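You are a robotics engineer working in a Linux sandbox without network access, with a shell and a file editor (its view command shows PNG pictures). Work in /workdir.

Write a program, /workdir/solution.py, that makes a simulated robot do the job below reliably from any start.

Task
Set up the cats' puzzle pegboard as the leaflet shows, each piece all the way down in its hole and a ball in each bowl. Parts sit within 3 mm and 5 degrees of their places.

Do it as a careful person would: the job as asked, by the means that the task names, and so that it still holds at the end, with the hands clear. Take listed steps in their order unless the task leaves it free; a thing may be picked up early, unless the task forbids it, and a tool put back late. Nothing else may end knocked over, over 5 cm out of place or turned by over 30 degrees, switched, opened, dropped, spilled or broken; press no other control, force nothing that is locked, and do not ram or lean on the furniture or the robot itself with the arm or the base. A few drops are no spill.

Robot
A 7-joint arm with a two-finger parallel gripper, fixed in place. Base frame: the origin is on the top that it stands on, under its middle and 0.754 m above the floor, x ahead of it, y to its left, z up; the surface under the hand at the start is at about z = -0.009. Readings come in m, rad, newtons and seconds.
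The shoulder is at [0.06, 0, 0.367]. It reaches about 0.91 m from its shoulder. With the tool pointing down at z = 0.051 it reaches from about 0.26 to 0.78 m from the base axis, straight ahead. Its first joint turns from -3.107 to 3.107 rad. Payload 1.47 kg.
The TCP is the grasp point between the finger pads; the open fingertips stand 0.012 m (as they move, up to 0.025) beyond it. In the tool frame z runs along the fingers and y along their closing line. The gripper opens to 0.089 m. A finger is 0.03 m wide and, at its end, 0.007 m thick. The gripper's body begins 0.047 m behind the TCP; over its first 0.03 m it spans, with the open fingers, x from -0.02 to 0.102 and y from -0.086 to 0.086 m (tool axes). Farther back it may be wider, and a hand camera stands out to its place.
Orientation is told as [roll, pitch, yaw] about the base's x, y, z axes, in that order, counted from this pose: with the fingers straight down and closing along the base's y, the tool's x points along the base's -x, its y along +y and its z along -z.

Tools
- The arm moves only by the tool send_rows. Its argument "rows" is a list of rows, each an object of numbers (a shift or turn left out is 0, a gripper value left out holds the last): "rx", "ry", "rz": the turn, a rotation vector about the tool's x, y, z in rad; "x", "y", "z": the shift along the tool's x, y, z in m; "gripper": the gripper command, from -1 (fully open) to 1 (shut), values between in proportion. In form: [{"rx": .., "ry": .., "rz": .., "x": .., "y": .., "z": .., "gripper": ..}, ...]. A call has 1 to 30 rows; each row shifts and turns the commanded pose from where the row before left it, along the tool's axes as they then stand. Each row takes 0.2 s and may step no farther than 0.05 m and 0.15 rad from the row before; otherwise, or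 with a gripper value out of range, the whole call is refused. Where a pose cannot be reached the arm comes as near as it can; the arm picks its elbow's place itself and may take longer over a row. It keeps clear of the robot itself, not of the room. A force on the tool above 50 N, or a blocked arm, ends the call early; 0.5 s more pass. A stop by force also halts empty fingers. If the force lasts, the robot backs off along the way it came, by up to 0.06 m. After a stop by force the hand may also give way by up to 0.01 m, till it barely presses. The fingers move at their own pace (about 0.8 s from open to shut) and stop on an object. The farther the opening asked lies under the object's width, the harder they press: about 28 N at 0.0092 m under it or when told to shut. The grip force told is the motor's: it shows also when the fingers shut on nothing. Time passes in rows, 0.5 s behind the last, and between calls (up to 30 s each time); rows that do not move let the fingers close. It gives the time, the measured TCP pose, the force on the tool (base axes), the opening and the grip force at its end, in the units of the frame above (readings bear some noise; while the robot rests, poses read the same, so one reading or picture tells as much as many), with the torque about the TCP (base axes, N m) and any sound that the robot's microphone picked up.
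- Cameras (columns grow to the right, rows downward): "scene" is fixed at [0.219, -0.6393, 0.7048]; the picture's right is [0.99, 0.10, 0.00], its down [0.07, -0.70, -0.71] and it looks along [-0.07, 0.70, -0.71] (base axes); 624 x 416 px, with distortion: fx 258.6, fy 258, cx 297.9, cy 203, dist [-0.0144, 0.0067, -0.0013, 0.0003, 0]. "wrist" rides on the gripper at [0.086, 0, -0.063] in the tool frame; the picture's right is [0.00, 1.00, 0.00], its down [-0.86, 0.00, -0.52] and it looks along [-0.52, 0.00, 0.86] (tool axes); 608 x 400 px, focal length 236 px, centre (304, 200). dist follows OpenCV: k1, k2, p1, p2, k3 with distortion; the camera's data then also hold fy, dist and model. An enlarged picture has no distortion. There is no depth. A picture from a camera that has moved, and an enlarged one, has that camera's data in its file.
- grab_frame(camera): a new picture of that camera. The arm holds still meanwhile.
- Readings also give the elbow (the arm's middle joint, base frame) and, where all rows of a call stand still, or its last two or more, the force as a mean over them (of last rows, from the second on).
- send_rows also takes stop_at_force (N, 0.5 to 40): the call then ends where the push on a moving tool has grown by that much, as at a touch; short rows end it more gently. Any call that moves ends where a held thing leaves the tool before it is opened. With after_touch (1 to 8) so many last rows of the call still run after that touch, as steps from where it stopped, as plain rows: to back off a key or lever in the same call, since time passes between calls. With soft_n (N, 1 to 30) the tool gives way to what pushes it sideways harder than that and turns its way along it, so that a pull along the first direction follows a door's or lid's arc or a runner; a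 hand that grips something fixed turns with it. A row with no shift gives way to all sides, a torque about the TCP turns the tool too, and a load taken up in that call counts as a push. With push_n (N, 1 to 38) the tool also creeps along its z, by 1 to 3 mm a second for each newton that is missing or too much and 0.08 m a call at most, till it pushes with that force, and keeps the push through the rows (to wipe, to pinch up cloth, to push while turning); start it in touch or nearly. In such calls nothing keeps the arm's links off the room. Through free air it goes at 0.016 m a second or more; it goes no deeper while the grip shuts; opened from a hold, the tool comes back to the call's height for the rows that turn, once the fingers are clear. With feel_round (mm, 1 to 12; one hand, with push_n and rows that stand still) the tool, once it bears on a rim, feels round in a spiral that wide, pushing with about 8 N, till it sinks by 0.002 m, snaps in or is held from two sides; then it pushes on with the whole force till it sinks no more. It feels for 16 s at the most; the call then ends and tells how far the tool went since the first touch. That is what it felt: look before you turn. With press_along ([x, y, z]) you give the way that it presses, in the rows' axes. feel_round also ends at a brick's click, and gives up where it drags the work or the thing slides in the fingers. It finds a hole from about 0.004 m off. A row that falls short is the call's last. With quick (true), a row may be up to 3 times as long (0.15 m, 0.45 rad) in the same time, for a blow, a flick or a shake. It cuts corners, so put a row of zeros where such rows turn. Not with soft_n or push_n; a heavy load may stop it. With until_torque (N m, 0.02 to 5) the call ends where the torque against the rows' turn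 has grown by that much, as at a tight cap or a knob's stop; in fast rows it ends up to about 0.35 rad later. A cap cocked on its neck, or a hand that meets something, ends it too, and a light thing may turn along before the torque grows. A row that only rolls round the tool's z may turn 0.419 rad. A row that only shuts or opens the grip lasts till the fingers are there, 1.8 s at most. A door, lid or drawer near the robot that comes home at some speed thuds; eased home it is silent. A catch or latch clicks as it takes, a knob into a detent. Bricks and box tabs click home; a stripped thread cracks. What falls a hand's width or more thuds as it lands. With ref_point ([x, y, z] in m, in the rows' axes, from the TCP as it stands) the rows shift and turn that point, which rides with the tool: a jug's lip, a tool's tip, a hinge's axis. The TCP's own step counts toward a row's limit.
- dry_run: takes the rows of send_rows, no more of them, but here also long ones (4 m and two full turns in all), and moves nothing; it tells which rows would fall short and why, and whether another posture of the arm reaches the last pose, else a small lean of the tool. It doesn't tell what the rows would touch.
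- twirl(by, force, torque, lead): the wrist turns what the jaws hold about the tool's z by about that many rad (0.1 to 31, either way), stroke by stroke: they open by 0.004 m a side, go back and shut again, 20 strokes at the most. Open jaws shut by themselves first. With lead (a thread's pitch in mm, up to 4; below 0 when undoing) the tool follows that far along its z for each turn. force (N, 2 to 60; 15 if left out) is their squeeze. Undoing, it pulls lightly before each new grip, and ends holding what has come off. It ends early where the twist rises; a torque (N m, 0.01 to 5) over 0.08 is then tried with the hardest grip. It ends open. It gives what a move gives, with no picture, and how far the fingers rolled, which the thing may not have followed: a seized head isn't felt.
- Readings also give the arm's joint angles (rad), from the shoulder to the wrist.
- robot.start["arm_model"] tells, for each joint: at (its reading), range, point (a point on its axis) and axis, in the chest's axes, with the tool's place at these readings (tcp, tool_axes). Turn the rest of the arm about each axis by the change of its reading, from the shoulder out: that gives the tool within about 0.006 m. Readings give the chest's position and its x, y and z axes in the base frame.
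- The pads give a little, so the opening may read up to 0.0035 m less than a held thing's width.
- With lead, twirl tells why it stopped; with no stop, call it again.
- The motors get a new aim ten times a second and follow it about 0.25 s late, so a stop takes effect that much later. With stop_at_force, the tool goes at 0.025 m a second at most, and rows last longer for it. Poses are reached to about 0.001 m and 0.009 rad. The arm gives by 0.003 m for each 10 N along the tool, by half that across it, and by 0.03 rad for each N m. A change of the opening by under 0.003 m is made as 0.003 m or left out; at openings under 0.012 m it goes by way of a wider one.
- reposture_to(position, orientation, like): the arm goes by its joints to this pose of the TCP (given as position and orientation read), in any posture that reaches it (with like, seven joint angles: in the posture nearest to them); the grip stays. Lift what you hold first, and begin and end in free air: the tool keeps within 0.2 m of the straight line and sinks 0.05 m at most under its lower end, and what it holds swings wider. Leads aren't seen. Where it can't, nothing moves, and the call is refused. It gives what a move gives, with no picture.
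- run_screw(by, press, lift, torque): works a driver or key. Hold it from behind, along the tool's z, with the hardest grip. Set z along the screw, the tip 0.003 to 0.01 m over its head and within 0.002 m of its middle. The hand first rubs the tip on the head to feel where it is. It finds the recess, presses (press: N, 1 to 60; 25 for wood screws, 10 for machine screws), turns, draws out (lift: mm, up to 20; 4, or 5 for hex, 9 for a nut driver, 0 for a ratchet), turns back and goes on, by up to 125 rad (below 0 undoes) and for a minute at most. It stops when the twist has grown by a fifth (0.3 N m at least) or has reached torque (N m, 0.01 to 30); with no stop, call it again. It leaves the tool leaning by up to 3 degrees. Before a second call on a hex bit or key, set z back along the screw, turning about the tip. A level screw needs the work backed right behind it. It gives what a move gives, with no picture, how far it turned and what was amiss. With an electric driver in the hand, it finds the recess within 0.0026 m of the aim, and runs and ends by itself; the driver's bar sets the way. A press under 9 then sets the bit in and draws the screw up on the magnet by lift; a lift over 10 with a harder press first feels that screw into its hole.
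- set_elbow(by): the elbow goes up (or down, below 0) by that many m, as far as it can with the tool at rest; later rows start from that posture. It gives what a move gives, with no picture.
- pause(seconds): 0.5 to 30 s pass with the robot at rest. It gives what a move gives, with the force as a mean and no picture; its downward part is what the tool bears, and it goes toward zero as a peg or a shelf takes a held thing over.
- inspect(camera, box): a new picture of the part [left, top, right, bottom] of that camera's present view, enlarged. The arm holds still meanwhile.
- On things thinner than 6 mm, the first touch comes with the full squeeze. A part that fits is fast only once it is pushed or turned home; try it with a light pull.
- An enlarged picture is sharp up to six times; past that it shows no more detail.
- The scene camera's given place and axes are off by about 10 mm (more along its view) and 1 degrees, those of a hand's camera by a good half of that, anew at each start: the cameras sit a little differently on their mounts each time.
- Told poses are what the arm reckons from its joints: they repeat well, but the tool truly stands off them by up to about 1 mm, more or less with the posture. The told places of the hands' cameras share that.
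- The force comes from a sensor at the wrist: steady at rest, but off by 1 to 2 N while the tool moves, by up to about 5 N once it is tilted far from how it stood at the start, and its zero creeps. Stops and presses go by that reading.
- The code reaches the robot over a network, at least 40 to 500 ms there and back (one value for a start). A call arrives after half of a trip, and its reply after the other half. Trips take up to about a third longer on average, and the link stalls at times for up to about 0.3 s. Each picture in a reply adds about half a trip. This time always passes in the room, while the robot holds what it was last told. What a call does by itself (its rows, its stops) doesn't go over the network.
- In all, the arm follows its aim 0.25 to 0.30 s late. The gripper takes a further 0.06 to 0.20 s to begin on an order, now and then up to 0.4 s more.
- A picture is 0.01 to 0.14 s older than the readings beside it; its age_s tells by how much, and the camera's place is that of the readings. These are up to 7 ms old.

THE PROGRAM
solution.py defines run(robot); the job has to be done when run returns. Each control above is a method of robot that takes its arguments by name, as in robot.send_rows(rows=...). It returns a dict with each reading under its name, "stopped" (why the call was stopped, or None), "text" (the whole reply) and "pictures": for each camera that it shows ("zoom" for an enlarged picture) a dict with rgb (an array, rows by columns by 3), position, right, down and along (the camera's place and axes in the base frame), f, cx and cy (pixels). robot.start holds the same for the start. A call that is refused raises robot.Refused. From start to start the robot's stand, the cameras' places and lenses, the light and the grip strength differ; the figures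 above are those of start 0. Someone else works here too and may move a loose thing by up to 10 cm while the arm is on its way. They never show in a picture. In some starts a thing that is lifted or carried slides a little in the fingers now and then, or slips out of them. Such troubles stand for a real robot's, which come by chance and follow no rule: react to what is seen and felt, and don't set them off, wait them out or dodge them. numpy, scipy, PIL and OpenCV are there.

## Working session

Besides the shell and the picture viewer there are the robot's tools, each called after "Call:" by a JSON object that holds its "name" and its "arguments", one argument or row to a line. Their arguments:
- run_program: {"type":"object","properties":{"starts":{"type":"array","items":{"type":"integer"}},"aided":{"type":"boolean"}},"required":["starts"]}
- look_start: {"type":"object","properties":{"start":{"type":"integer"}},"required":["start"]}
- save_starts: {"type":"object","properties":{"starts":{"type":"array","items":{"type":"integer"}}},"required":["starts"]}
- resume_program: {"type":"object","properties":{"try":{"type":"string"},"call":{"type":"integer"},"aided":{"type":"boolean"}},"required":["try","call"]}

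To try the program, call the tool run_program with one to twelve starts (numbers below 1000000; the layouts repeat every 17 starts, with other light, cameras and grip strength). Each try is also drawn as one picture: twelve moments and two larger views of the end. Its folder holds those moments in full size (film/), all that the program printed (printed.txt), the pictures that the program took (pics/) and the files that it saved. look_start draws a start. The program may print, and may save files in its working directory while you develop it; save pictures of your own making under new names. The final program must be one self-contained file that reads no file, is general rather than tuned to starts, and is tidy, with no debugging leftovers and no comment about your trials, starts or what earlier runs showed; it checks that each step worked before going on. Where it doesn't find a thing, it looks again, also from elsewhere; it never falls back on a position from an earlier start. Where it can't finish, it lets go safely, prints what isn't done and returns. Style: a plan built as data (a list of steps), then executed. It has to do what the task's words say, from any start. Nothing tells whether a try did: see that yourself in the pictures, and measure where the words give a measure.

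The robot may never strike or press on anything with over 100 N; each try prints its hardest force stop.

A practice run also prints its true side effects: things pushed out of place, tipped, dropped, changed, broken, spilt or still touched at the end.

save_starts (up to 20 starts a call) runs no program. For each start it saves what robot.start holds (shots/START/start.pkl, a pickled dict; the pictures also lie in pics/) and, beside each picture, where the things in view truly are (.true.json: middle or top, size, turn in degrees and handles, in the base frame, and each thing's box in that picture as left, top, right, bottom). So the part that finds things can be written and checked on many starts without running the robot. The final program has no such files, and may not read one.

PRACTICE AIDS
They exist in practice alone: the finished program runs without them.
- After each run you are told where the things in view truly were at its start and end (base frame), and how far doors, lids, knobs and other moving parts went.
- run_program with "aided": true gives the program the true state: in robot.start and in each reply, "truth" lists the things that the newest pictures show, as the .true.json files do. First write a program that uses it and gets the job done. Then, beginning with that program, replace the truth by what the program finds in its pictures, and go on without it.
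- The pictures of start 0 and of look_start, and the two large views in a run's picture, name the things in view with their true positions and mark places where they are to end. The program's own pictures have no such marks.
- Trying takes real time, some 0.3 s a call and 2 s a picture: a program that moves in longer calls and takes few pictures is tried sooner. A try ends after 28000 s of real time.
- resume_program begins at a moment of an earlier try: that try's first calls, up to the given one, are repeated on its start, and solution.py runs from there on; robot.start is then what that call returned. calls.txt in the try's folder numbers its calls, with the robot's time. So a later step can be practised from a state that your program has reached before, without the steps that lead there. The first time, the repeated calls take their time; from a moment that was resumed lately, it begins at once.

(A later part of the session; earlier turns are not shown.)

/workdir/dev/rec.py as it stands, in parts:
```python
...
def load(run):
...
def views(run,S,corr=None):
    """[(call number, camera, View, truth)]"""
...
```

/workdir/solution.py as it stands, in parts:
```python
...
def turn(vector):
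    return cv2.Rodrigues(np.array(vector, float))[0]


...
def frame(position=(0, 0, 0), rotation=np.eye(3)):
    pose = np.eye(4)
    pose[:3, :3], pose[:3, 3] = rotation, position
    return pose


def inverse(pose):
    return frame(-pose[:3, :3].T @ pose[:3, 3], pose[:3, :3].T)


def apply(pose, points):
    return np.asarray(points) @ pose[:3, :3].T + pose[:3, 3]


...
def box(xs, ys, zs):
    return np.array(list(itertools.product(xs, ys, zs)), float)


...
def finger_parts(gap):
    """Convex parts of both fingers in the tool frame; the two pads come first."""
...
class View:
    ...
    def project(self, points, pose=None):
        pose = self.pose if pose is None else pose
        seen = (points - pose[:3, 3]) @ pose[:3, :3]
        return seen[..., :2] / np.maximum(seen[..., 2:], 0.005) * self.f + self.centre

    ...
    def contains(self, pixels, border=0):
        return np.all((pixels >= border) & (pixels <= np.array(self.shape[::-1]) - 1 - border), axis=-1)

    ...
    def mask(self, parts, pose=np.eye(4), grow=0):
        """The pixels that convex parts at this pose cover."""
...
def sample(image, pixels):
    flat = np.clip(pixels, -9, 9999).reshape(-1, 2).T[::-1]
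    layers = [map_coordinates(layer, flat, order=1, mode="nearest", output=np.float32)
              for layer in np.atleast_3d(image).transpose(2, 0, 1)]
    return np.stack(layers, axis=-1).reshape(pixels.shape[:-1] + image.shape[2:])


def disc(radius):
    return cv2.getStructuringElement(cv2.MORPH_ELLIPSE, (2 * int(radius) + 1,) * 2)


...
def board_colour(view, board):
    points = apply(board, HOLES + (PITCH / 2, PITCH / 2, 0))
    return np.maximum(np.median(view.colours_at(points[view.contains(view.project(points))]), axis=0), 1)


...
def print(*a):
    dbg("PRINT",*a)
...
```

```bash
cd /workdir && cat dev/e5.py dev/tail.py dev/rec.py tmp/mont.py
```

```text
LEAFLET_LOW,LEAFLET_HIGH=(-.24,-.03,-.3),(.24,.33,.012)
def run(robot):
    arm=Arm(robot)
    board,n=find_board(View(robot.start['pictures']['scene']),0.018); dbg('scene',n,board[:3,3])
    world=World(board); corr=np.zeros(6)
    def shot(box=None):
        r=robot.grab_frame(camera='wrist') if box is None else robot.inspect(camera='wrist',box=box)
        return View(list(r['pictures'].values())[0],corr,arm.pose,arm.gap)
    def look(target,d,direction=-Z,spin=0):
        for pose in itertools.islice(viewpoints(world,target,d,direction,spin),12):
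            way=route(world,arm.goal,pose,hand_points(89))
            if way is None: dbg('no route'); continue
            if arm.can_follow(way):
                ok=arm.follow(way); dbg('look',ok,polar(pose).round(2),posture(pose)[2].round(2),arm.reading['joint angles']); return shot()
        dbg('no view')
    arm.follow([shifted(arm.goal,(0.40-arm.goal[2,3])*Z)])
    b=np.arctan2(board[1,3],board[0,3]-.06)
    dbg(arm.unwind(from_polar(b,0.33,0.38)),arm.reading['joint angles'])
    world.leaflet=board@frame((0,.21,-.016),turn(0.96*X))
    v=look(board[:3,3],0.33); board,n=find_board(v,0.018); dbg('wrist',n,board[:3,3]); views=[v]
    for d,spin,sl in [(0.26,-0.8,0.3),(0.24,-1.9,0.45),(0.2,-1.5,0.0),(0.2,0,0.45),(0.2,1.5,0),(0.24,1.9,0.45)]:
        direction=turn((b+spin)*Z)@turn(sl*Y)@-Z
        views.append(look(board[:3,3],d,direction,spin)); board,corr=calibrate(views,board,corr); world.board=board
    world.leaflet=board@frame((0,.21,-.016),turn(0.96*X))
    v=look(apply(board,(0,.27,.07)),0.3,board[:3,:3]@unit(np.array([0,.55,-.8])))
    u=v.project(apply(board,(0.125,.245,.035))); shot([int(u[0]-75),int(u[1]-50),int(u[0]+75),int(u[1]+50)])
    for x in (-.29,.29):
        look(apply(board,(x,0,0)),0.28); look(apply(board,(x,-.03,0)),0.22,spin=1.2)
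    robot.grab_frame(camera='scene')


# ---- development recorder
import pickle as _pk, time as _tm, traceback as _tb
np.set_printoptions(suppress=True, linewidth=200)
_KNOWN={'time_s','position','orientation','wrist_force','wrist_torque','finger_gap','finger_force','joint angles','elbow',"joints allow a turn about the tool's z of",'chest position','chest axes','mean force'}
_LOG=[]; _REC=[]
def dbg(*a):
    _LOG.append(f"[{len(_REC)}] "+" ".join(str(x) for x in a))
_print=print
def print(*a):
    dbg("PRINT",*a)
class _Rec:
    def __init__(s,r): s._r=r; s.start=r.start; s.Refused=r.Refused; s.truth=r.start.get('truth')
    def __getattr__(s,n):
        def f(**k):
            try: r=getattr(s._r,n)(**k)
            except s.Refused as e:
                _REC.append((n,k,'refused '+str(e))); raise
            _REC.append((n,k,r))
            if r.get('pictures'): s.truth=r.get('truth')
            if n in('send_rows','pause','reposture_to','set_elbow'):
                ex=[l[:110] for l in r['text'].split('\n') if l.split(':')[0] not in _KNOWN and 'changed by as much' not in l]
                if ex: dbg('>>',r['time_s'],ex)
            return r
        return f
_run=run
def run(robot):
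    global _ROBOT
    t=_tm.time(); c=_tm.process_time(); _ROBOT=_Rec(robot)
    try: _run(_ROBOT)
    except Exception: dbg('CRASH',_tb.format_exc()); _print('CRASH')
    dbg('real',round(_tm.time()-t),'cpu',round(_tm.process_time()-c))
    open('log.txt','w').write('\n'.join(_LOG)+'\n')
    def slim(r):
        if isinstance(r,dict) and r.get('pictures'):
            r=dict(r); r['pictures']={k:{a:(int(b.astype(np.int64).sum()) if a=='rgb' else b) for a,b in v.items()} for k,v in r['pictures'].items()}
        return r
    _pk.dump((slim(robot.start),[(n,k,slim(r)) for n,k,r in _REC]),open('rec.pkl','wb'))
    _print('\n'.join([l[:160] for l in _LOG if 'PRINT' in l][-4:]))
"""load(run) -> (start, calls); calls = [(name, kwargs, reply)], pictures re-attached from pics/ by checksum"""
import pickle,glob,numpy as np
from PIL import Image
def load(run):
    start,calls=pickle.load(open(f'{run}/rec.pkl','rb'))
    ims={}
    for f in glob.glob(f'{run}/pics/*.png'):
        a=np.array(Image.open(f).convert('RGB')); ims[int(a.astype(np.int64).sum())]=(a,f)
    for r in [start]+[c[2] for c in calls]:
        if isinstance(r,dict):
            for p in (r.get('pictures') or {}).values(): p['rgb'],p['file']=ims.get(p['rgb'],(None,None))
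    return start,calls
def views(run,S,corr=None):
    """[(call number, camera, View, truth)]"""
    import re
    start,calls=load(run)
    if corr is None:
        l=[l for l in open(f'{run}/log.txt') if 'calibrate' in l][-1]; x=np.array(l.split('[')[2].split(']')[0].split(),float); corr=x[:6]; board=S.frame(x[6:9],S.turn(x[9]*S.Z))
    class R: pass
    R.start=start; arm=S.Arm(R); out=[]
    for i,(n,k,r) in enumerate(calls):
        if not isinstance(r,dict): continue
        if 'position' in r: arm.reading=r
        if r.get('pictures'):
            p=list(r['pictures'].values())[0]
            v=S.View(p,corr,arm.pose,arm.gap) if k['camera']=='wrist' else S.View(p)
            v.file=p['file']; out.append((i+1,k['camera'],v,r.get('truth')))
    return out,board,start
import sys,cv2,numpy as np
out=sys.argv[1]; n=int(sys.argv[2]); sc=float(sys.argv[3]); fs=sys.argv[4:]
ims=[cv2.imread(f) for f in fs]
H=max(i.shape[0] for i in ims);W=max(i.shape[1] for i in ims)
L=[]
for f,i in zip(fs,ims):
    b=np.zeros((H,W,3),np.uint8); b[:i.shape[0],:i.shape[1]]=i
    b=cv2.resize(b,None,fx=sc,fy=sc,interpolation=cv2.INTER_AREA if sc<1 else cv2.INTER_CUBIC)
    cv2.putText(b,f.split('/')[-1][:-4],(3,13),0,0.45,(0,0,255),1); L.append(b)
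while len(L)%n: L.append(L[0]*0)
cv2.imwrite(out,np.vstack([np.hstack(L[i:i+n]) for i in range(0,len(L),n)]))
```

```bash
cd /workdir && ls runs/008_start0 runs/008_start0/pics && cat runs/008_start0/log.txt | cut -c1-200 && python tmp/mont.py tmp/m.png 3 1.0 $(ls runs/008_start0/pics/*.png | tail -9)
```

```text
runs/008_start0:
calls.txt
film
film.png
log.txt
pics
printed.txt
rec.pkl
solution.py

runs/008_start0/pics:
000_scene.json
000_scene.png
000_wrist.json
000_wrist.png
006_wrist.json
006_wrist.png
009_wrist.json
009_wrist.png
013_wrist.json
013_wrist.png
017_wrist.json
017_wrist.png
021_wrist.json
021_wrist.png
025_wrist.json
025_wrist.png
028_wrist.json
028_wrist.png
033_wrist.json
033_wrist.png
034_zoom.json
034_zoom.png
038_wrist.json
038_wrist.png
041_wrist.json
041_wrist.png
047_wrist.json
047_wrist.png
051_wrist.json
051_wrist.png
052_scene.json
052_scene.png
[0] scene 32 [ 0.27940683 -0.07376334  0.018     ]
[2] True [-0.309, -0.51, -0.014, 2.365, -0.005, 1.285, 0.003]
[4] look True [-0.22  0.25  0.26 -0.22 -0.12 -0.57] 0.9 [-0.288, -0.883, 0.276, 2.96, -0.028, 0.949, 0.712]
[5] wrist 40 [ 0.29516765 -0.08681116  0.018     ]
[7] look True [-0.35  0.25  0.19 -0.11 -0.09 -0.8 ] 1.15 [-0.426, -0.642, 0.201, 3.047, 0.002, 0.646, 0.894]
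[8] calibrate [ 0.002  -0.0018 -0.0006 -0.0032  0.0116  0.002   0.2898 -0.0913  0.0119 -2.2993] [40, 40] 0.076
[10] look True [-0.45  0.25  0.17  0.01  0.02 -1.82] 1.8 [-0.677, -0.464, 0.279, 2.99, 0.232, 0.635, 1.656]
[11] calibrate [ 0.0041  0.001  -0.0053 -0.0052  0.0124  0.0006  0.2873 -0.0911  0.0173 -2.298 ] [40, 40, 35] 0.1
[13] look True [-0.17  0.25  0.12 -0.44  0.06 -1.71] 2.0 [-0.902, -0.213, 1.044, 2.899, -0.4, 0.576, 2.356]
[14] calibrate [ 0.0035  0.0003 -0.0037 -0.0047  0.0136 -0.002   0.2876 -0.0912  0.0154 -2.2951] [40, 40, 35, 36] 0.105
[16] look True [-0.37  0.24  0.13 -0.02  0.01 -0.01] 0.0 [-0.391, -0.309, 0.042, 3.032, -0.028, 0.428, 0.047]
[17] calibrate [ 0.0036  0.0006 -0.0035 -0.0036  0.0129 -0.0007  0.2877 -0.0911  0.0153 -2.2966] [40, 40, 35, 36, 36] 0.103
[19] look True [-0.59  0.25  0.12  0.44  0.06  1.71] -2.0 [0.122, -0.192, -1.014, 2.896, 0.449, 0.579, -2.395]
[20] calibrate [ 0.0037  0.0009 -0.0037 -0.0034  0.0137 -0.007   0.2876 -0.0909  0.0156 -2.2902] [40, 40, 35, 36, 36, 35] 0.17
[22] look True [-0.32  0.24  0.17  0.   -0.03  1.84] -1.45 [-0.15, -0.576, -0.234, 3.061, -0.216, 0.628, -1.702]
[23] calibrate [ 0.0038  0.001  -0.0039 -0.0032  0.0132 -0.0044  0.2876 -0.091   0.0157 -2.2929] [40, 40, 35, 36, 36, 35, 38] 0.164
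[25] look True [-0.44  0.36  0.23 -0.45 -0.93 -0.67] 0.3 [0.328, -0.487, -0.581, 3.005, -2.087, 0.859, 2.637]
[29] look True [ 0.29  0.39  0.2  -0.   -0.44  0.  ] 0.0 [0.826, -0.232, -0.719, 2.827, -0.848, 0.082, 0.623]
[32] look True [ 0.24  0.41  0.14  0.43 -0.11  1.32] -2.0 [1.784, -0.819, -1.848, 2.487, -0.689, 0.552, -1.08]
[36] look True [-1.3   0.29  0.2  -0.42 -0.14 -1.26] 2.0 [-0.538, -0.449, -0.518, 2.84, -0.887, 0.913, 2.182]
[39] look True [-1.7   0.27  0.14  0.43 -0.09  1.38] -2.0 [-0.897, -0.436, -1.21, 2.943, 0.065, 0.438, -1.792]
[41] real 51 cpu 3
```

View /workdir/tmp/m.png

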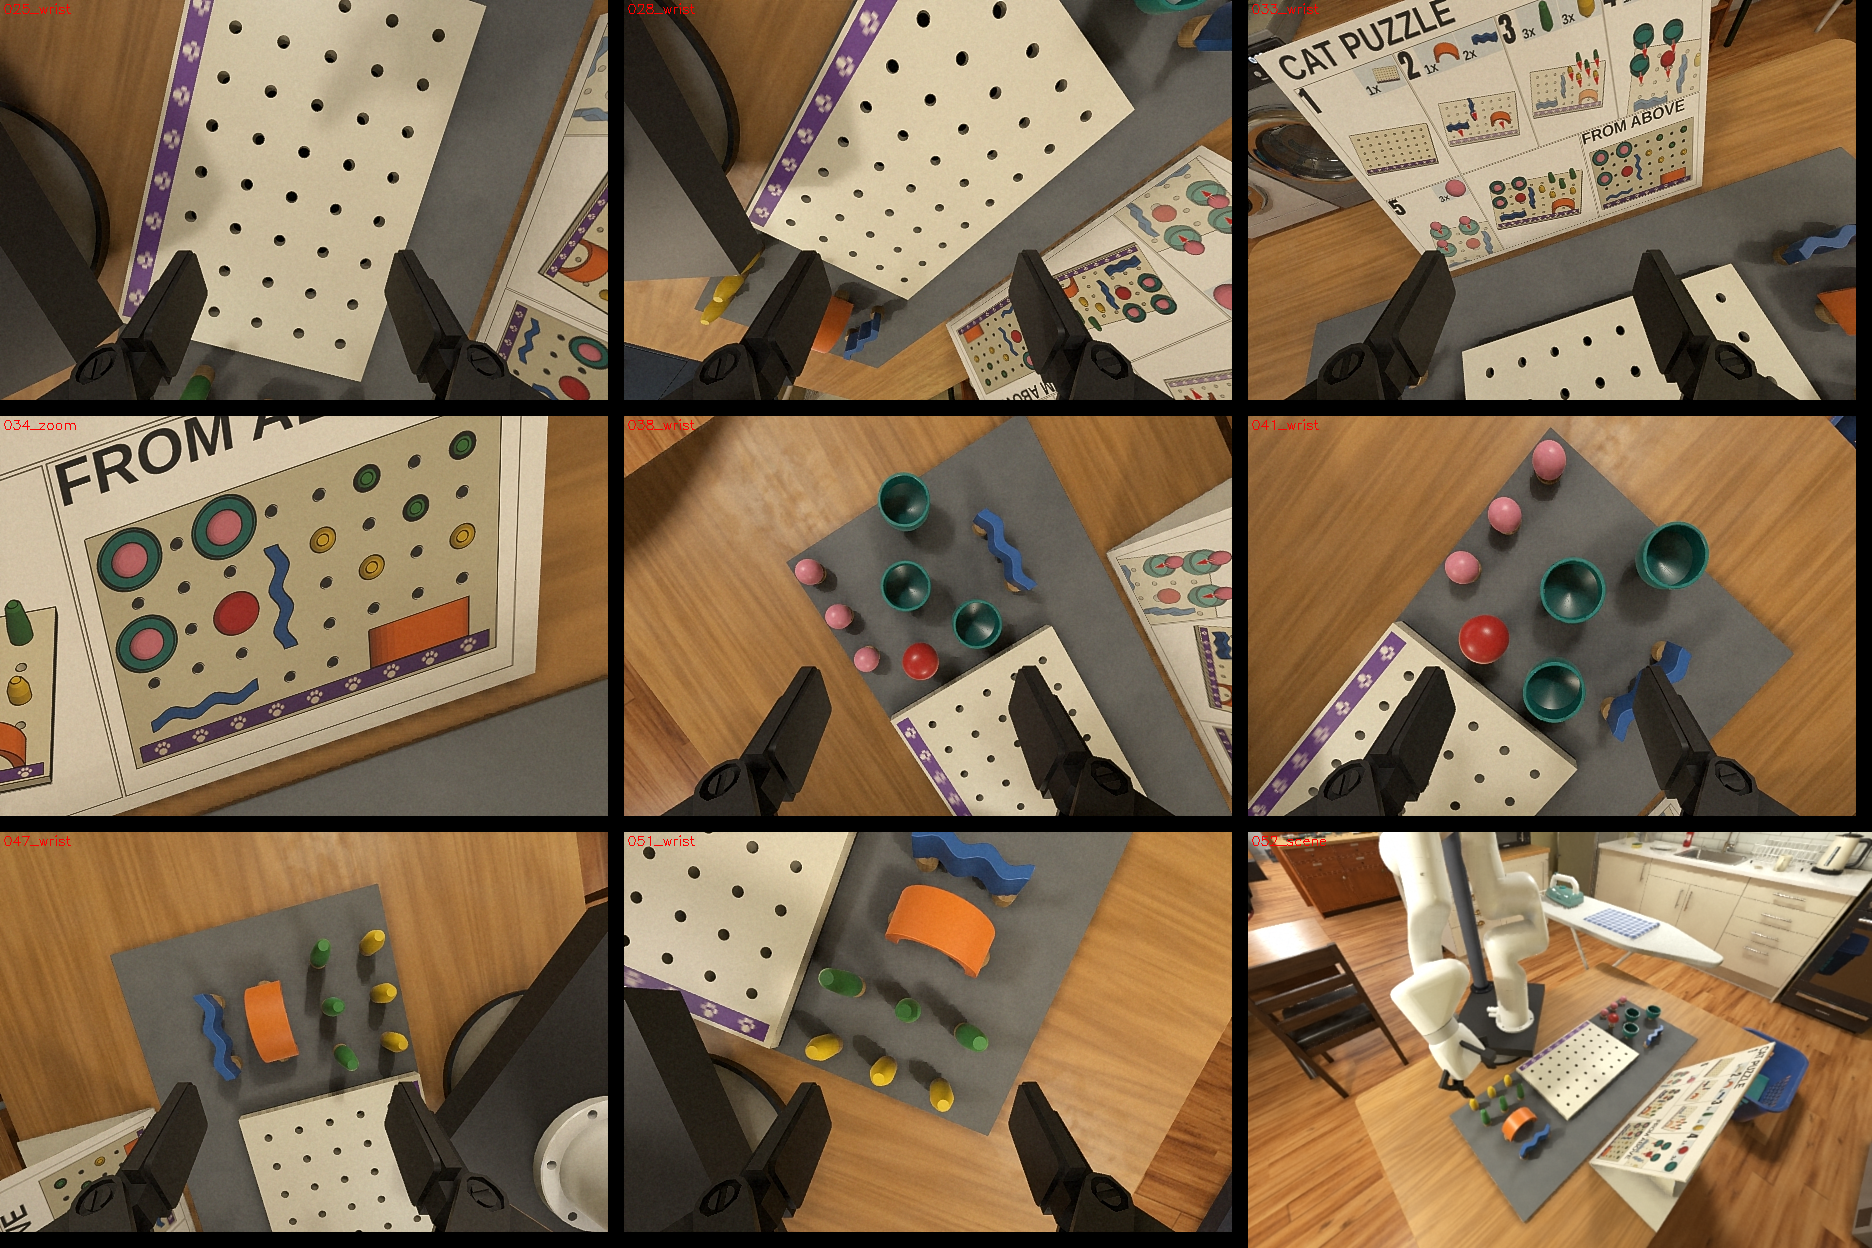

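```bash
cd /workdir && cat > tmp/t1.py <<'E'
import sys; sys.path[:0]=['.','dev']
import solution as S, rec, numpy as np
np.set_printoptions(suppress=True,linewidth=200,precision=4)
V,board,start=rec.views('runs/008_start0',S)
for t in V[9][3]: print(t)
print([ (k,type(v)) for k,v in start.items()])
E
python tmp/t1.py | cut -c1-330
```

```text
{'name': 'wavy rib', 'centre': [0.549, 0.052, 0.019], 'size': [0.1, 0.02, 0.04], 'yaw': -132.0, 'tilt': 0, 'foot_top_z': [-0.001, 0.039]}
{'name': 'wavy rib', 'centre': [0.176, -0.367, 0.019], 'size': [0.1, 0.02, 0.04], 'yaw': -132.0, 'tilt': 0, 'foot_top_z': [-0.001, 0.039]}
{'name': 'short cone', 'centre': [0.067, -0.189, 0.021], 'size': [0.022, 0.022, 0.044], 'yaw': -132.0, 'tilt': 0, 'foot_top_z': [-0.001, 0.043]}
{'name': 'short cone', 'centre': [0.027, -0.234, 0.021], 'size': [0.022, 0.022, 0.044], 'yaw': -132.0, 'tilt': 0, 'foot_top_z': [-0.001, 0.043]}
{'name': 'short cone', 'centre': [-0.013, -0.278, 0.021], 'size': [0.022, 0.022, 0.044], 'yaw': -132.0, 'tilt': 0, 'foot_top_z': [-0.001, 0.043]}
{'name': 'paw bowl', 'centre': [0.462, 0.059, 0.022], 'size': [0.054, 0.054, 0.046], 'yaw': -132.0, 'tilt': 0, 'foot_top_z': [-0.001, 0.045]}
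{'name': 'paw bowl', 'centre': [0.479, 0.146, 0.022], 'size': [0.054, 0.054, 0.046], 'yaw': -132.0, 'tilt': 0, 'foot_top_z': [-0.001, 0.045]}
{'name': 'paw bowl', 'centre': [0.563, 0.173, 0.022], 'size': [0.054, 0.054, 0.046], 'yaw': -132.0, 'tilt': 0, 'foot_top_z': [-0.001, 0.045]}
{'name': 'arched tunnel', 'centre': [0.127, -0.323, 0.029], 'size': [0.092, 0.04, 0.06], 'yaw': -132.0, 'tilt': 0, 'foot_top_z': [-0.001, 0.059]}
{'name': 'tall cone', 'centre': [0.114, -0.231, 0.033], 'size': [0.022, 0.022, 0.068], 'yaw': -132.0, 'tilt': 0, 'foot_top_z': [-0.001, 0.067]}
{'name': 'tall cone', 'centre': [0.074, -0.275, 0.033], 'size': [0.022, 0.022, 0.068], 'yaw': -132.0, 'tilt': 0, 'foot_top_z': [-0.001, 0.067]}
{'name': 'tall cone', 'centre': [0.034, -0.32, 0.033], 'size': [0.022, 0.022, 0.068], 'yaw': -132.0, 'tilt': 0, 'foot_top_z': [-0.001, 0.067]}
{'name': 'toadstool peg', 'centre': [0.404, 0.107, 0.029], 'size': [0.04, 0.04, 0.06], 'yaw': -132.0, 'tilt': 0, 'foot_top_z': [-0.001, 0.059]}
{'name': 'rattle ball', 'centre': [0.379, 0.169, 0.016], 'size': [0.03, 0.03, 0.03], 'yaw': -132.0, 'tilt': 0, 'foot_top_z': [0.001, 0.031]}
{'name': 'rattle ball', 'centre': [0.42, 0.216, 0.016], 'size': [0.03, 0.03, 0.03], 'yaw': -132.0, 'tilt': 0, 'foot_top_z': [0.001, 0.031]}
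{'name': 'rattle ball', 'centre': [0.461, 0.262, 0.016], 'size': [0.03, 0.03, 0.03], 'yaw': -132.0, 'tilt': 0, 'foot_top_z': [0.001, 0.031]}
[('stopped', <class 'NoneType'>), ('text', <class 'str'>), ('time_s', <class 'float'>), ('position', <class 'list'>), ('orientation', <class 'list'>), ('wrist_force', <class 'list'>), ('wrist_torque', <class 'list'>), ('finger_gap', <class 'float'>), ('finger_force', <class 'float'>), ('joint angles', <class 'list'>), ('elbow', 
```

```bash
cd /workdir && python tmp/mont.py tmp/m.png 3 1.0 $(for s in 2 4 7 16; do ls runs/008_start$s/pics/*.png | tail -6 | sed -n '1p;2p;4p'; done)
```

```text
(no output)
```

View /workdir/tmp/m.png

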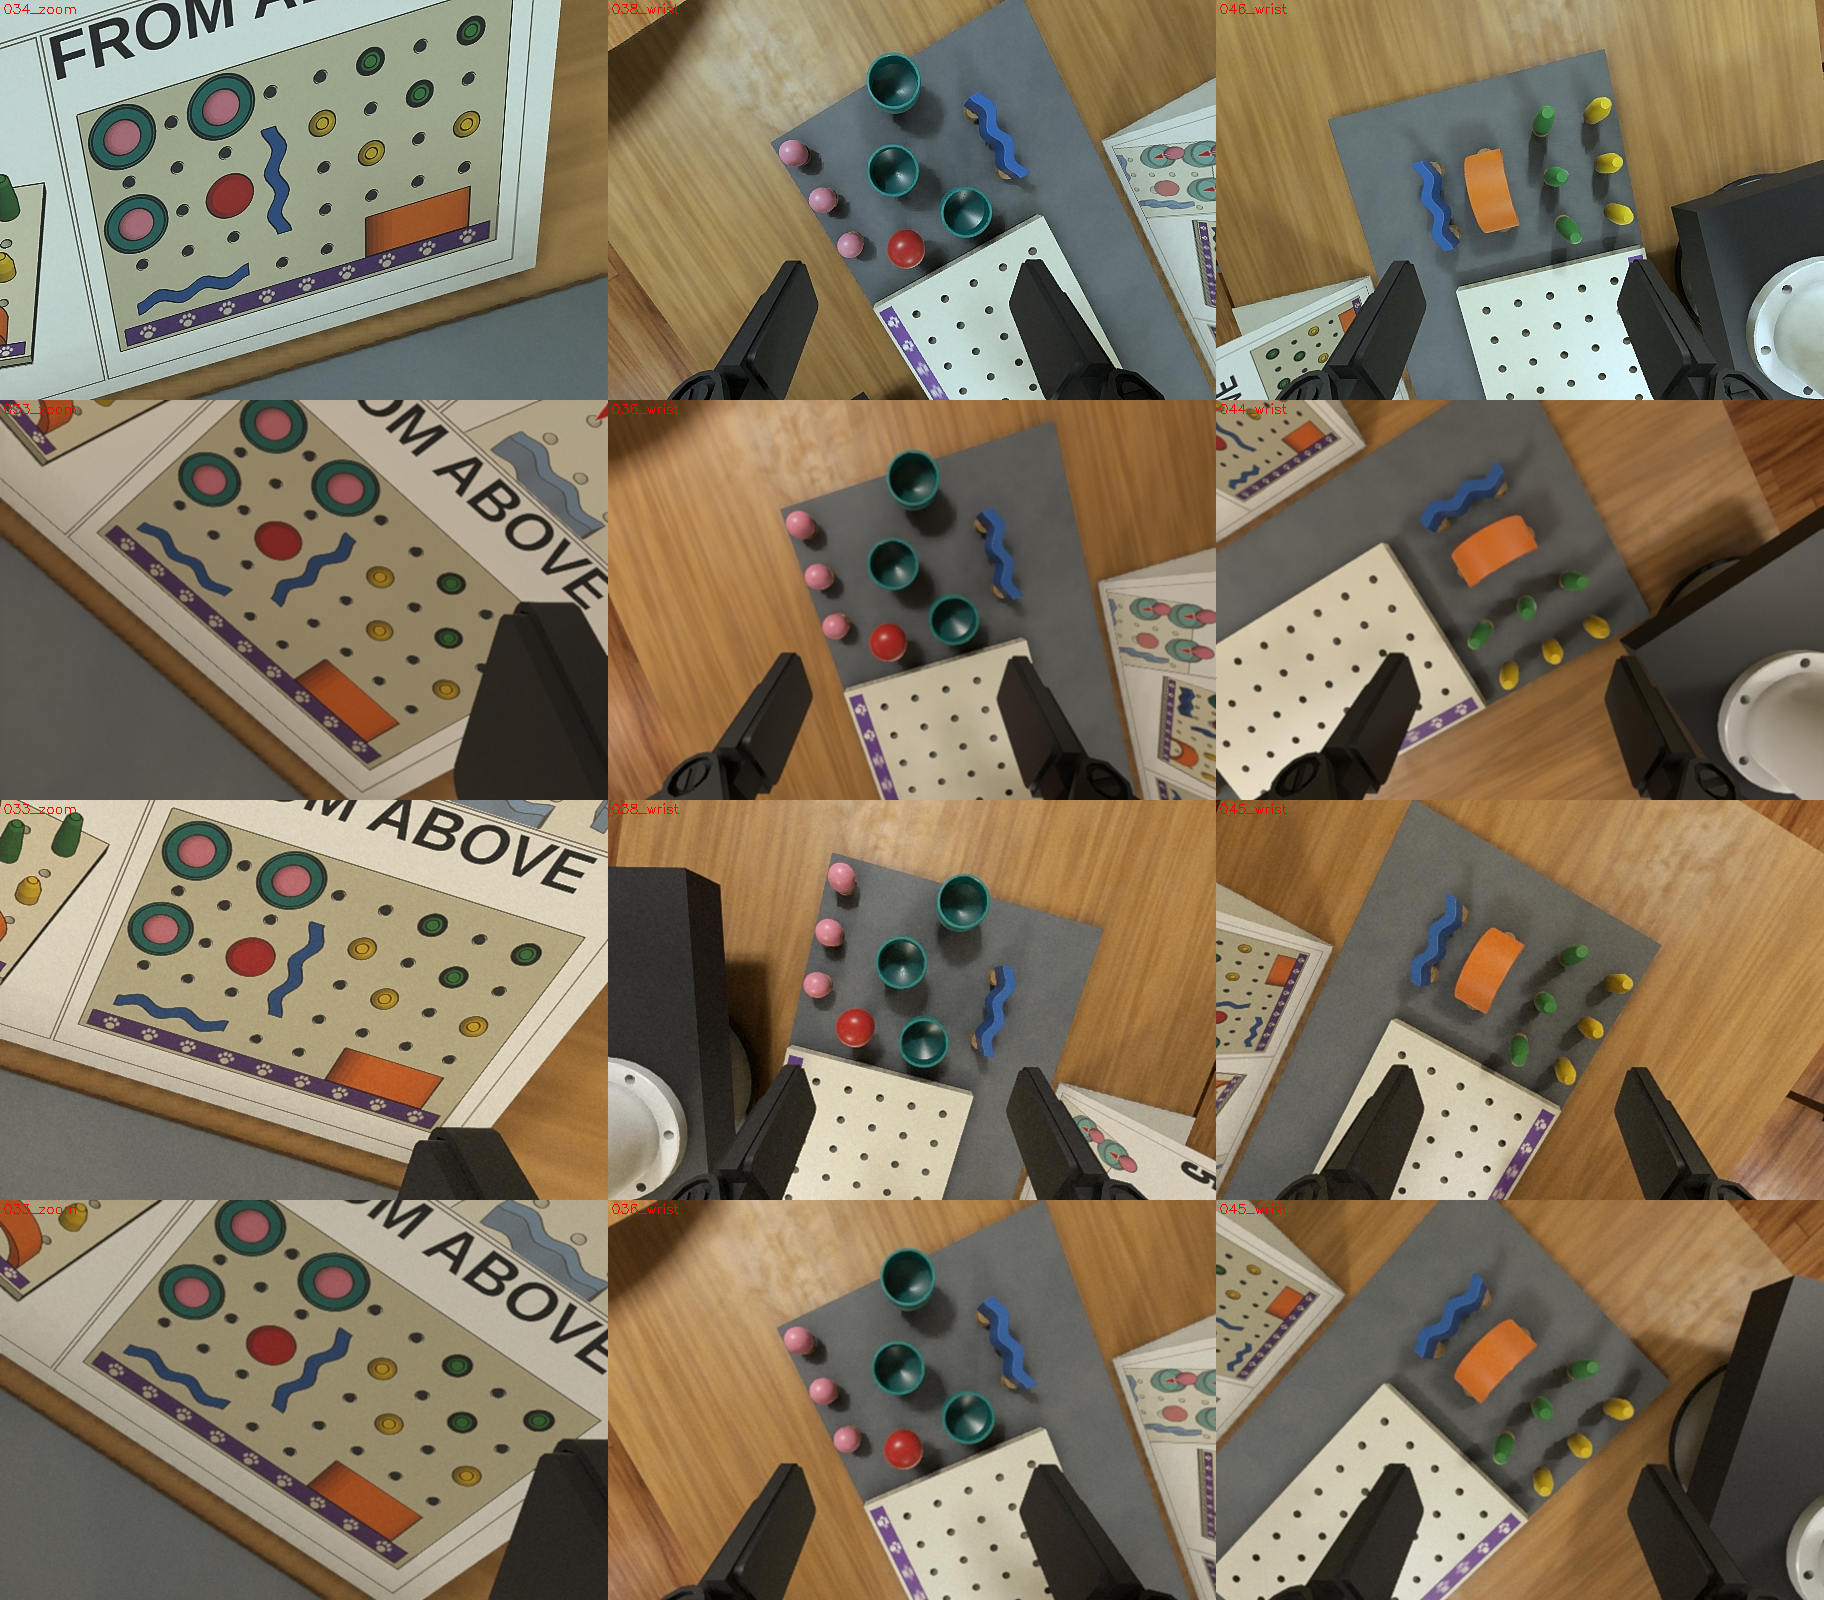

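```bash
cd /workdir && cat > tmp/t2.py <<'E'
import sys; sys.path[:0]=['.','dev']
import solution as S, rec, numpy as np, cv2
np.set_printoptions(suppress=True,linewidth=200,precision=2)
K={k.name:k for k in S.KINDS}
res={}
for s in (0,2,4,7,16):
    V,board,start=rec.views(f'runs/008_start{s}',S)
    print(s,[S.board_colour(V[i][2],board).astype(int).tolist() for i in (0,3,6,9,10,11,12)])
    white=S.board_colour(V[0][2],board)
    acc={}
    for i in (9,10,11,12):
        v=V[i][2]
        hsv=cv2.cvtColor((v.rgb/white).astype(np.float32),cv2.COLOR_RGB2HSV)
        fm=v.mask(S.finger_parts(v.gap),v.tool,8)
        for t in V[i][3]:
            if t['name'] in K:
                k=K[t['name']]; p=S.frame((*t['centre'][:2],t['foot_top_z'][0] if k is not S.BALL else t['centre'][2]),S.turn(np.radians(t['yaw'])*S.Z))
                m=v.mask(k.painted,p); m=cv2.erode(m.astype(np.uint8),S.disc(3))>0
                if abs(S.apply(S.inverse(board),p[:3,3])[0]-(-.29 if i<11 else .29))<.2: acc.setdefault(k.name,[]).append(hsv[m&~fm])
        for nm,pts in (('wood',S.box(np.linspace(.44,.5,20)*(-1 if i<11 else 1),np.linspace(-.1,.1,20),[-.024])),('mat',S.box(np.linspace(.2,.35,20)*(-1 if i<11 else 1),np.linspace(.14,.16,20),[-.016]))):
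            px=v.project(S.apply(board,pts)); px=px[v.contains(px)]
            acc.setdefault(nm,[]).append(S.sample(hsv,px.round()))
    for n,a in acc.items():
        a=np.vstack(a); h=a[:,0]; 
        if n in('toadstool peg',): h=(h+180)%360-180
        res.setdefault(n,[]).append((s,np.percentile(h,[2,50,98]).round(0),np.percentile(a[:,1],[2,50,98]),np.percentile(a[:,2],[2,50,98])))
for n,l in res.items():
    print(n)
    for x in l: print('  ',*x)
E
python tmp/t2.py
```

```text
0 [[223, 208, 173], [196, 181, 151], [215, 199, 165], [182, 166, 131], [50, 46, 40], [199, 185, 153], [206, 190, 156]]
2 [[194, 216, 206], [193, 214, 205], [193, 215, 206], [181, 197, 186], [185, 201, 188], [205, 229, 221], [188, 207, 198]]
4 [[213, 199, 170], [204, 190, 162], [211, 197, 168], [176, 164, 137], [171, 158, 130], [208, 194, 166], [171, 160, 130]]
7 [[212, 203, 175], [203, 194, 167], [204, 195, 169], [218, 210, 181], [215, 203, 176], [208, 198, 171], [201, 193, 167]]
16 [[199, 194, 170], [218, 213, 187], [199, 193, 169], [189, 181, 157], [173, 164, 137], [202, 195, 172], [194, 185, 158]]
wavy rib
   0 [218. 220. 227.] [0.42 0.65 0.71] [0.39 0.61 0.87]
   2 [218. 220. 225.] [0.45 0.66 0.73] [0.41 0.59 0.93]
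   4 [219. 220. 228.] [0.4  0.66 0.72] [0.21 0.55 0.75]
   7 [217. 220. 226.] [0.46 0.65 0.71] [0.39 0.63 0.89]
   16 [218. 220. 228.] [0.34 0.65 0.72] [0.28 0.57 0.9 ]
paw bowl
   0 [142. 184. 209.] [0.16 0.54 1.  ] [0.09 0.29 0.75]
   2 [160. 184. 210.] [0.15 0.56 1.  ] [0.1  0.33 0.85]
   4 [145. 185. 208.] [0.2  0.58 0.96] [0.08 0.29 0.79]
   7 [150. 185. 210.] [0.15 0.56 0.93] [0.1  0.34 0.85]
   16 [144. 183. 208.] [0.17 0.56 1.  ] [0.09 0.31 0.84]
toadstool peg
   0 [-8.  2.  5.] [0.35 0.72 0.79] [0.54 0.75 0.9 ]
   2 [-7.  1.  5.] [0.35 0.71 0.77] [0.62 0.83 0.99]
   4 [-9.  2.  5.] [0.38 0.72 0.78] [0.55 0.73 0.89]
   7 [-10.   1.   6.] [0.32 0.71 0.77] [0.59 0.81 0.98]
   16 [-7.  2.  5.] [0.37 0.73 0.79] [0.6  0.79 0.96]
rattle ball
   0 [322. 337. 351.] [0.24 0.37 0.45] [0.54 0.86 1.01]
   2 [320. 337. 352.] [0.2  0.36 0.45] [0.53 0.92 1.1 ]
   4 [315. 334. 347.] [0.22 0.36 0.43] [0.52 0.87 1.03]
   7 [312. 332. 349.] [0.21 0.34 0.43] [0.63 0.97 1.08]
   16 [318. 337. 353.] [0.21 0.37 0.45] [0.52 0.92 1.1 ]
wood
   0 [24. 30. 33.] [0.21 0.42 0.53] [0.18 0.81 0.91]
   2 [23. 30. 34.] [0.13 0.41 0.52] [0.18 0.86 0.98]
   4 [26. 30. 32.] [0.2  0.43 0.59] [0.27 0.72 0.91]
   7 [24. 31. 35.] [0.2  0.4  0.53] [0.75 0.82 0.97]
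   16 [25. 30. 33.] [0.21 0.42 0.53] [0.19 0.86 1.  ]
mat
   0 [ 20. 226. 323.] [0.04 0.1  0.15] [0.17 0.5  0.58]
   2 [ 40. 226. 300.] [0.02 0.1  0.13] [0.19 0.57 0.62]
   4 [ 41. 222. 285.] [0.04 0.11 0.15] [0.15 0.46 0.5 ]
   7 [ 29. 223. 252.] [0.04 0.11 0.16] [0.21 0.55 0.6 ]
   16 [ 24. 225. 312.] [0.05 0.1  0.15] [0.16 0.55 0.6 ]
short cone
   0 [44. 48. 51.] [0.65 0.84 0.94] [0.42 0.71 1.05]
   2 [44. 48. 52.] [0.66 0.82 0.88] [0.51 0.82 1.08]
   4 [45. 48. 50.] [0.69 0.85 0.92] [0.42 0.64 0.91]
   7 [42. 47. 50.] [0.67 0.84 0.94] [0.41 0.67 0.96]
   16 [45. 48. 51.] [0.68 0.82 0.89] [0.5  0.82 1.1 ]
arched tunnel
   0 [22. 25. 27.] [0.64 0.76 0.81] [0.79 0.98 1.07]
   2 [23. 25. 27.] [0.63 0.74 0.79] [0.87 1.   1.04]
   4 [19. 23. 25.] [0.62 0.74 0.82] [0.68 0.82 0.93]
   7 [23. 26. 28.] [0.65 0.76 0.82] [0.83 0.95 1.  ]
   16 [22. 24. 26.] [0.64 0.76 0.82] [0.83 0.97 1.03]
tall cone
   0 [ 99. 117. 128.] [0.34 0.45 0.58] [0.27 0.41 0.71]
   2 [102. 121. 128.] [0.34 0.45 0.55] [0.31 0.45 0.72]
   4 [104. 121. 129.] [0.36 0.47 0.53] [0.25 0.39 0.57]
   7 [ 99. 116. 128.] [0.35 0.47 0.58] [0.26 0.42 0.67]
   16 [ 99. 120. 127.] [0.34 0.45 0.55] [0.28 0.47 0.7 ]
```

```bash
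cd /workdir && sed -i 's|white=S.board_colour(V\[0\]\[2\],board)|white=S.board_colour(V[0][2],board)/(1,.97,.895)|' tmp/t2.py && python tmp/t2.py | grep -v '^   [27] ' | tail -36; cat > tmp/t3.py <<'E'
import pickle,cv2,numpy as np
d=pickle.load(open('runs/007_start3/d.pkl','rb'))
print(list(d))
ims=[]
for n in ('tunnel','rib','tall','short','toad','bowl'):
    for k in '25':
        r,p=d[n+k]; p=list(p['pictures'].values())[0]; ims.append(cv2.resize(p['rgb'][...,::-1],(400,400)) if p['rgb'].shape[1]!=400 else p['rgb'][...,::-1]); 
print(p['rgb'].shape,p['f'])
cv2.imwrite('tmp/m.png',np.vstack([np.hstack(ims[i:i+4]) for i in (0,4,8)]))
E
python tmp/t3.py
```

```text
wavy rib
   0 [216. 218. 226.] [0.38 0.61 0.67] [0.35 0.55 0.78]
   4 [217. 219. 228.] [0.34 0.62 0.69] [0.18 0.49 0.67]
   16 [216. 218. 228.] [0.28 0.61 0.69] [0.25 0.52 0.81]
paw bowl
   0 [126. 175. 191.] [0.09 0.5  1.  ] [0.08 0.27 0.68]
   4 [133. 178. 192.] [0.12 0.54 0.96] [0.07 0.26 0.71]
   16 [129. 175. 186.] [0.08 0.53 1.  ] [0.08 0.29 0.76]
toadstool peg
   0 [0. 3. 7.] [0.38 0.75 0.81] [0.54 0.75 0.9 ]
   4 [-1.  3.  7.] [0.4  0.75 0.8 ] [0.55 0.73 0.89]
   16 [1. 3. 7.] [0.4  0.76 0.81] [0.6  0.79 0.96]
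rattle ball
   0 [340. 348. 357.] [0.26 0.39 0.46] [0.54 0.86 1.01]
   4 [338. 346. 355.] [0.24 0.38 0.45] [0.52 0.87 1.03]
   16 [339. 348. 359.] [0.23 0.38 0.47] [0.52 0.92 1.1 ]
wood
   0 [27. 31. 34.] [0.3  0.48 0.58] [0.18 0.81 0.91]
   4 [29. 31. 33.] [0.29 0.49 0.63] [0.27 0.72 0.91]
   16 [28. 31. 33.] [0.29 0.48 0.58] [0.19 0.86 1.  ]
mat
   0 [  6. 127. 353.] [0.   0.02 0.24] [0.17 0.45 0.52]
   4 [ 18. 158. 241.] [0.   0.02 0.19] [0.15 0.42 0.45]
   16 [  4.  72. 345.] [0.   0.02 0.23] [0.16 0.5  0.54]
short cone
   0 [42. 46. 50.] [0.69 0.85 0.95] [0.42 0.71 1.05]
   4 [44. 46. 49.] [0.73 0.86 0.93] [0.42 0.64 0.91]
   16 [44. 46. 49.] [0.72 0.84 0.9 ] [0.5  0.82 1.1 ]
arched tunnel
   0 [22. 25. 27.] [0.68 0.78 0.83] [0.79 0.98 1.07]
   4 [20. 23. 25.] [0.66 0.77 0.84] [0.68 0.82 0.93]
   16 [22. 24. 26.] [0.68 0.78 0.84] [0.83 0.97 1.03]
tall cone
   0 [ 94. 110. 118.] [0.36 0.49 0.61] [0.27 0.4  0.68]
   4 [ 98. 113. 120.] [0.37 0.49 0.57] [0.24 0.38 0.55]
   16 [ 93. 112. 118.] [0.36 0.48 0.59] [0.27 0.45 0.68]
['tunnel0', 'tunnel1', 'tunnel2', 'tunnel3', 'tunnel4', 'tunnel5', 'tunnel6', 'rib0', 'rib1', 'rib2', 'rib3', 'rib4', 'rib5', 'rib6', 'tall0', 'tall1', 'tall2', 'tall3', 'tall4', 'tall5', 'tall6', 'short0', 'short1', 'short2', 'short3', 'short4', 'hand1', 'hand0', 'short5', 'short6', 'toad0', 'toad1', 'toad2', 'toad3', 'toad4', 'toad5', 'toad6', 'bowl0', 'bowl1', 'bowl2', 'bowl3', 'bowl4', 'bowl5', 'bowl6']
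(400, 608, 3) 393.9
```

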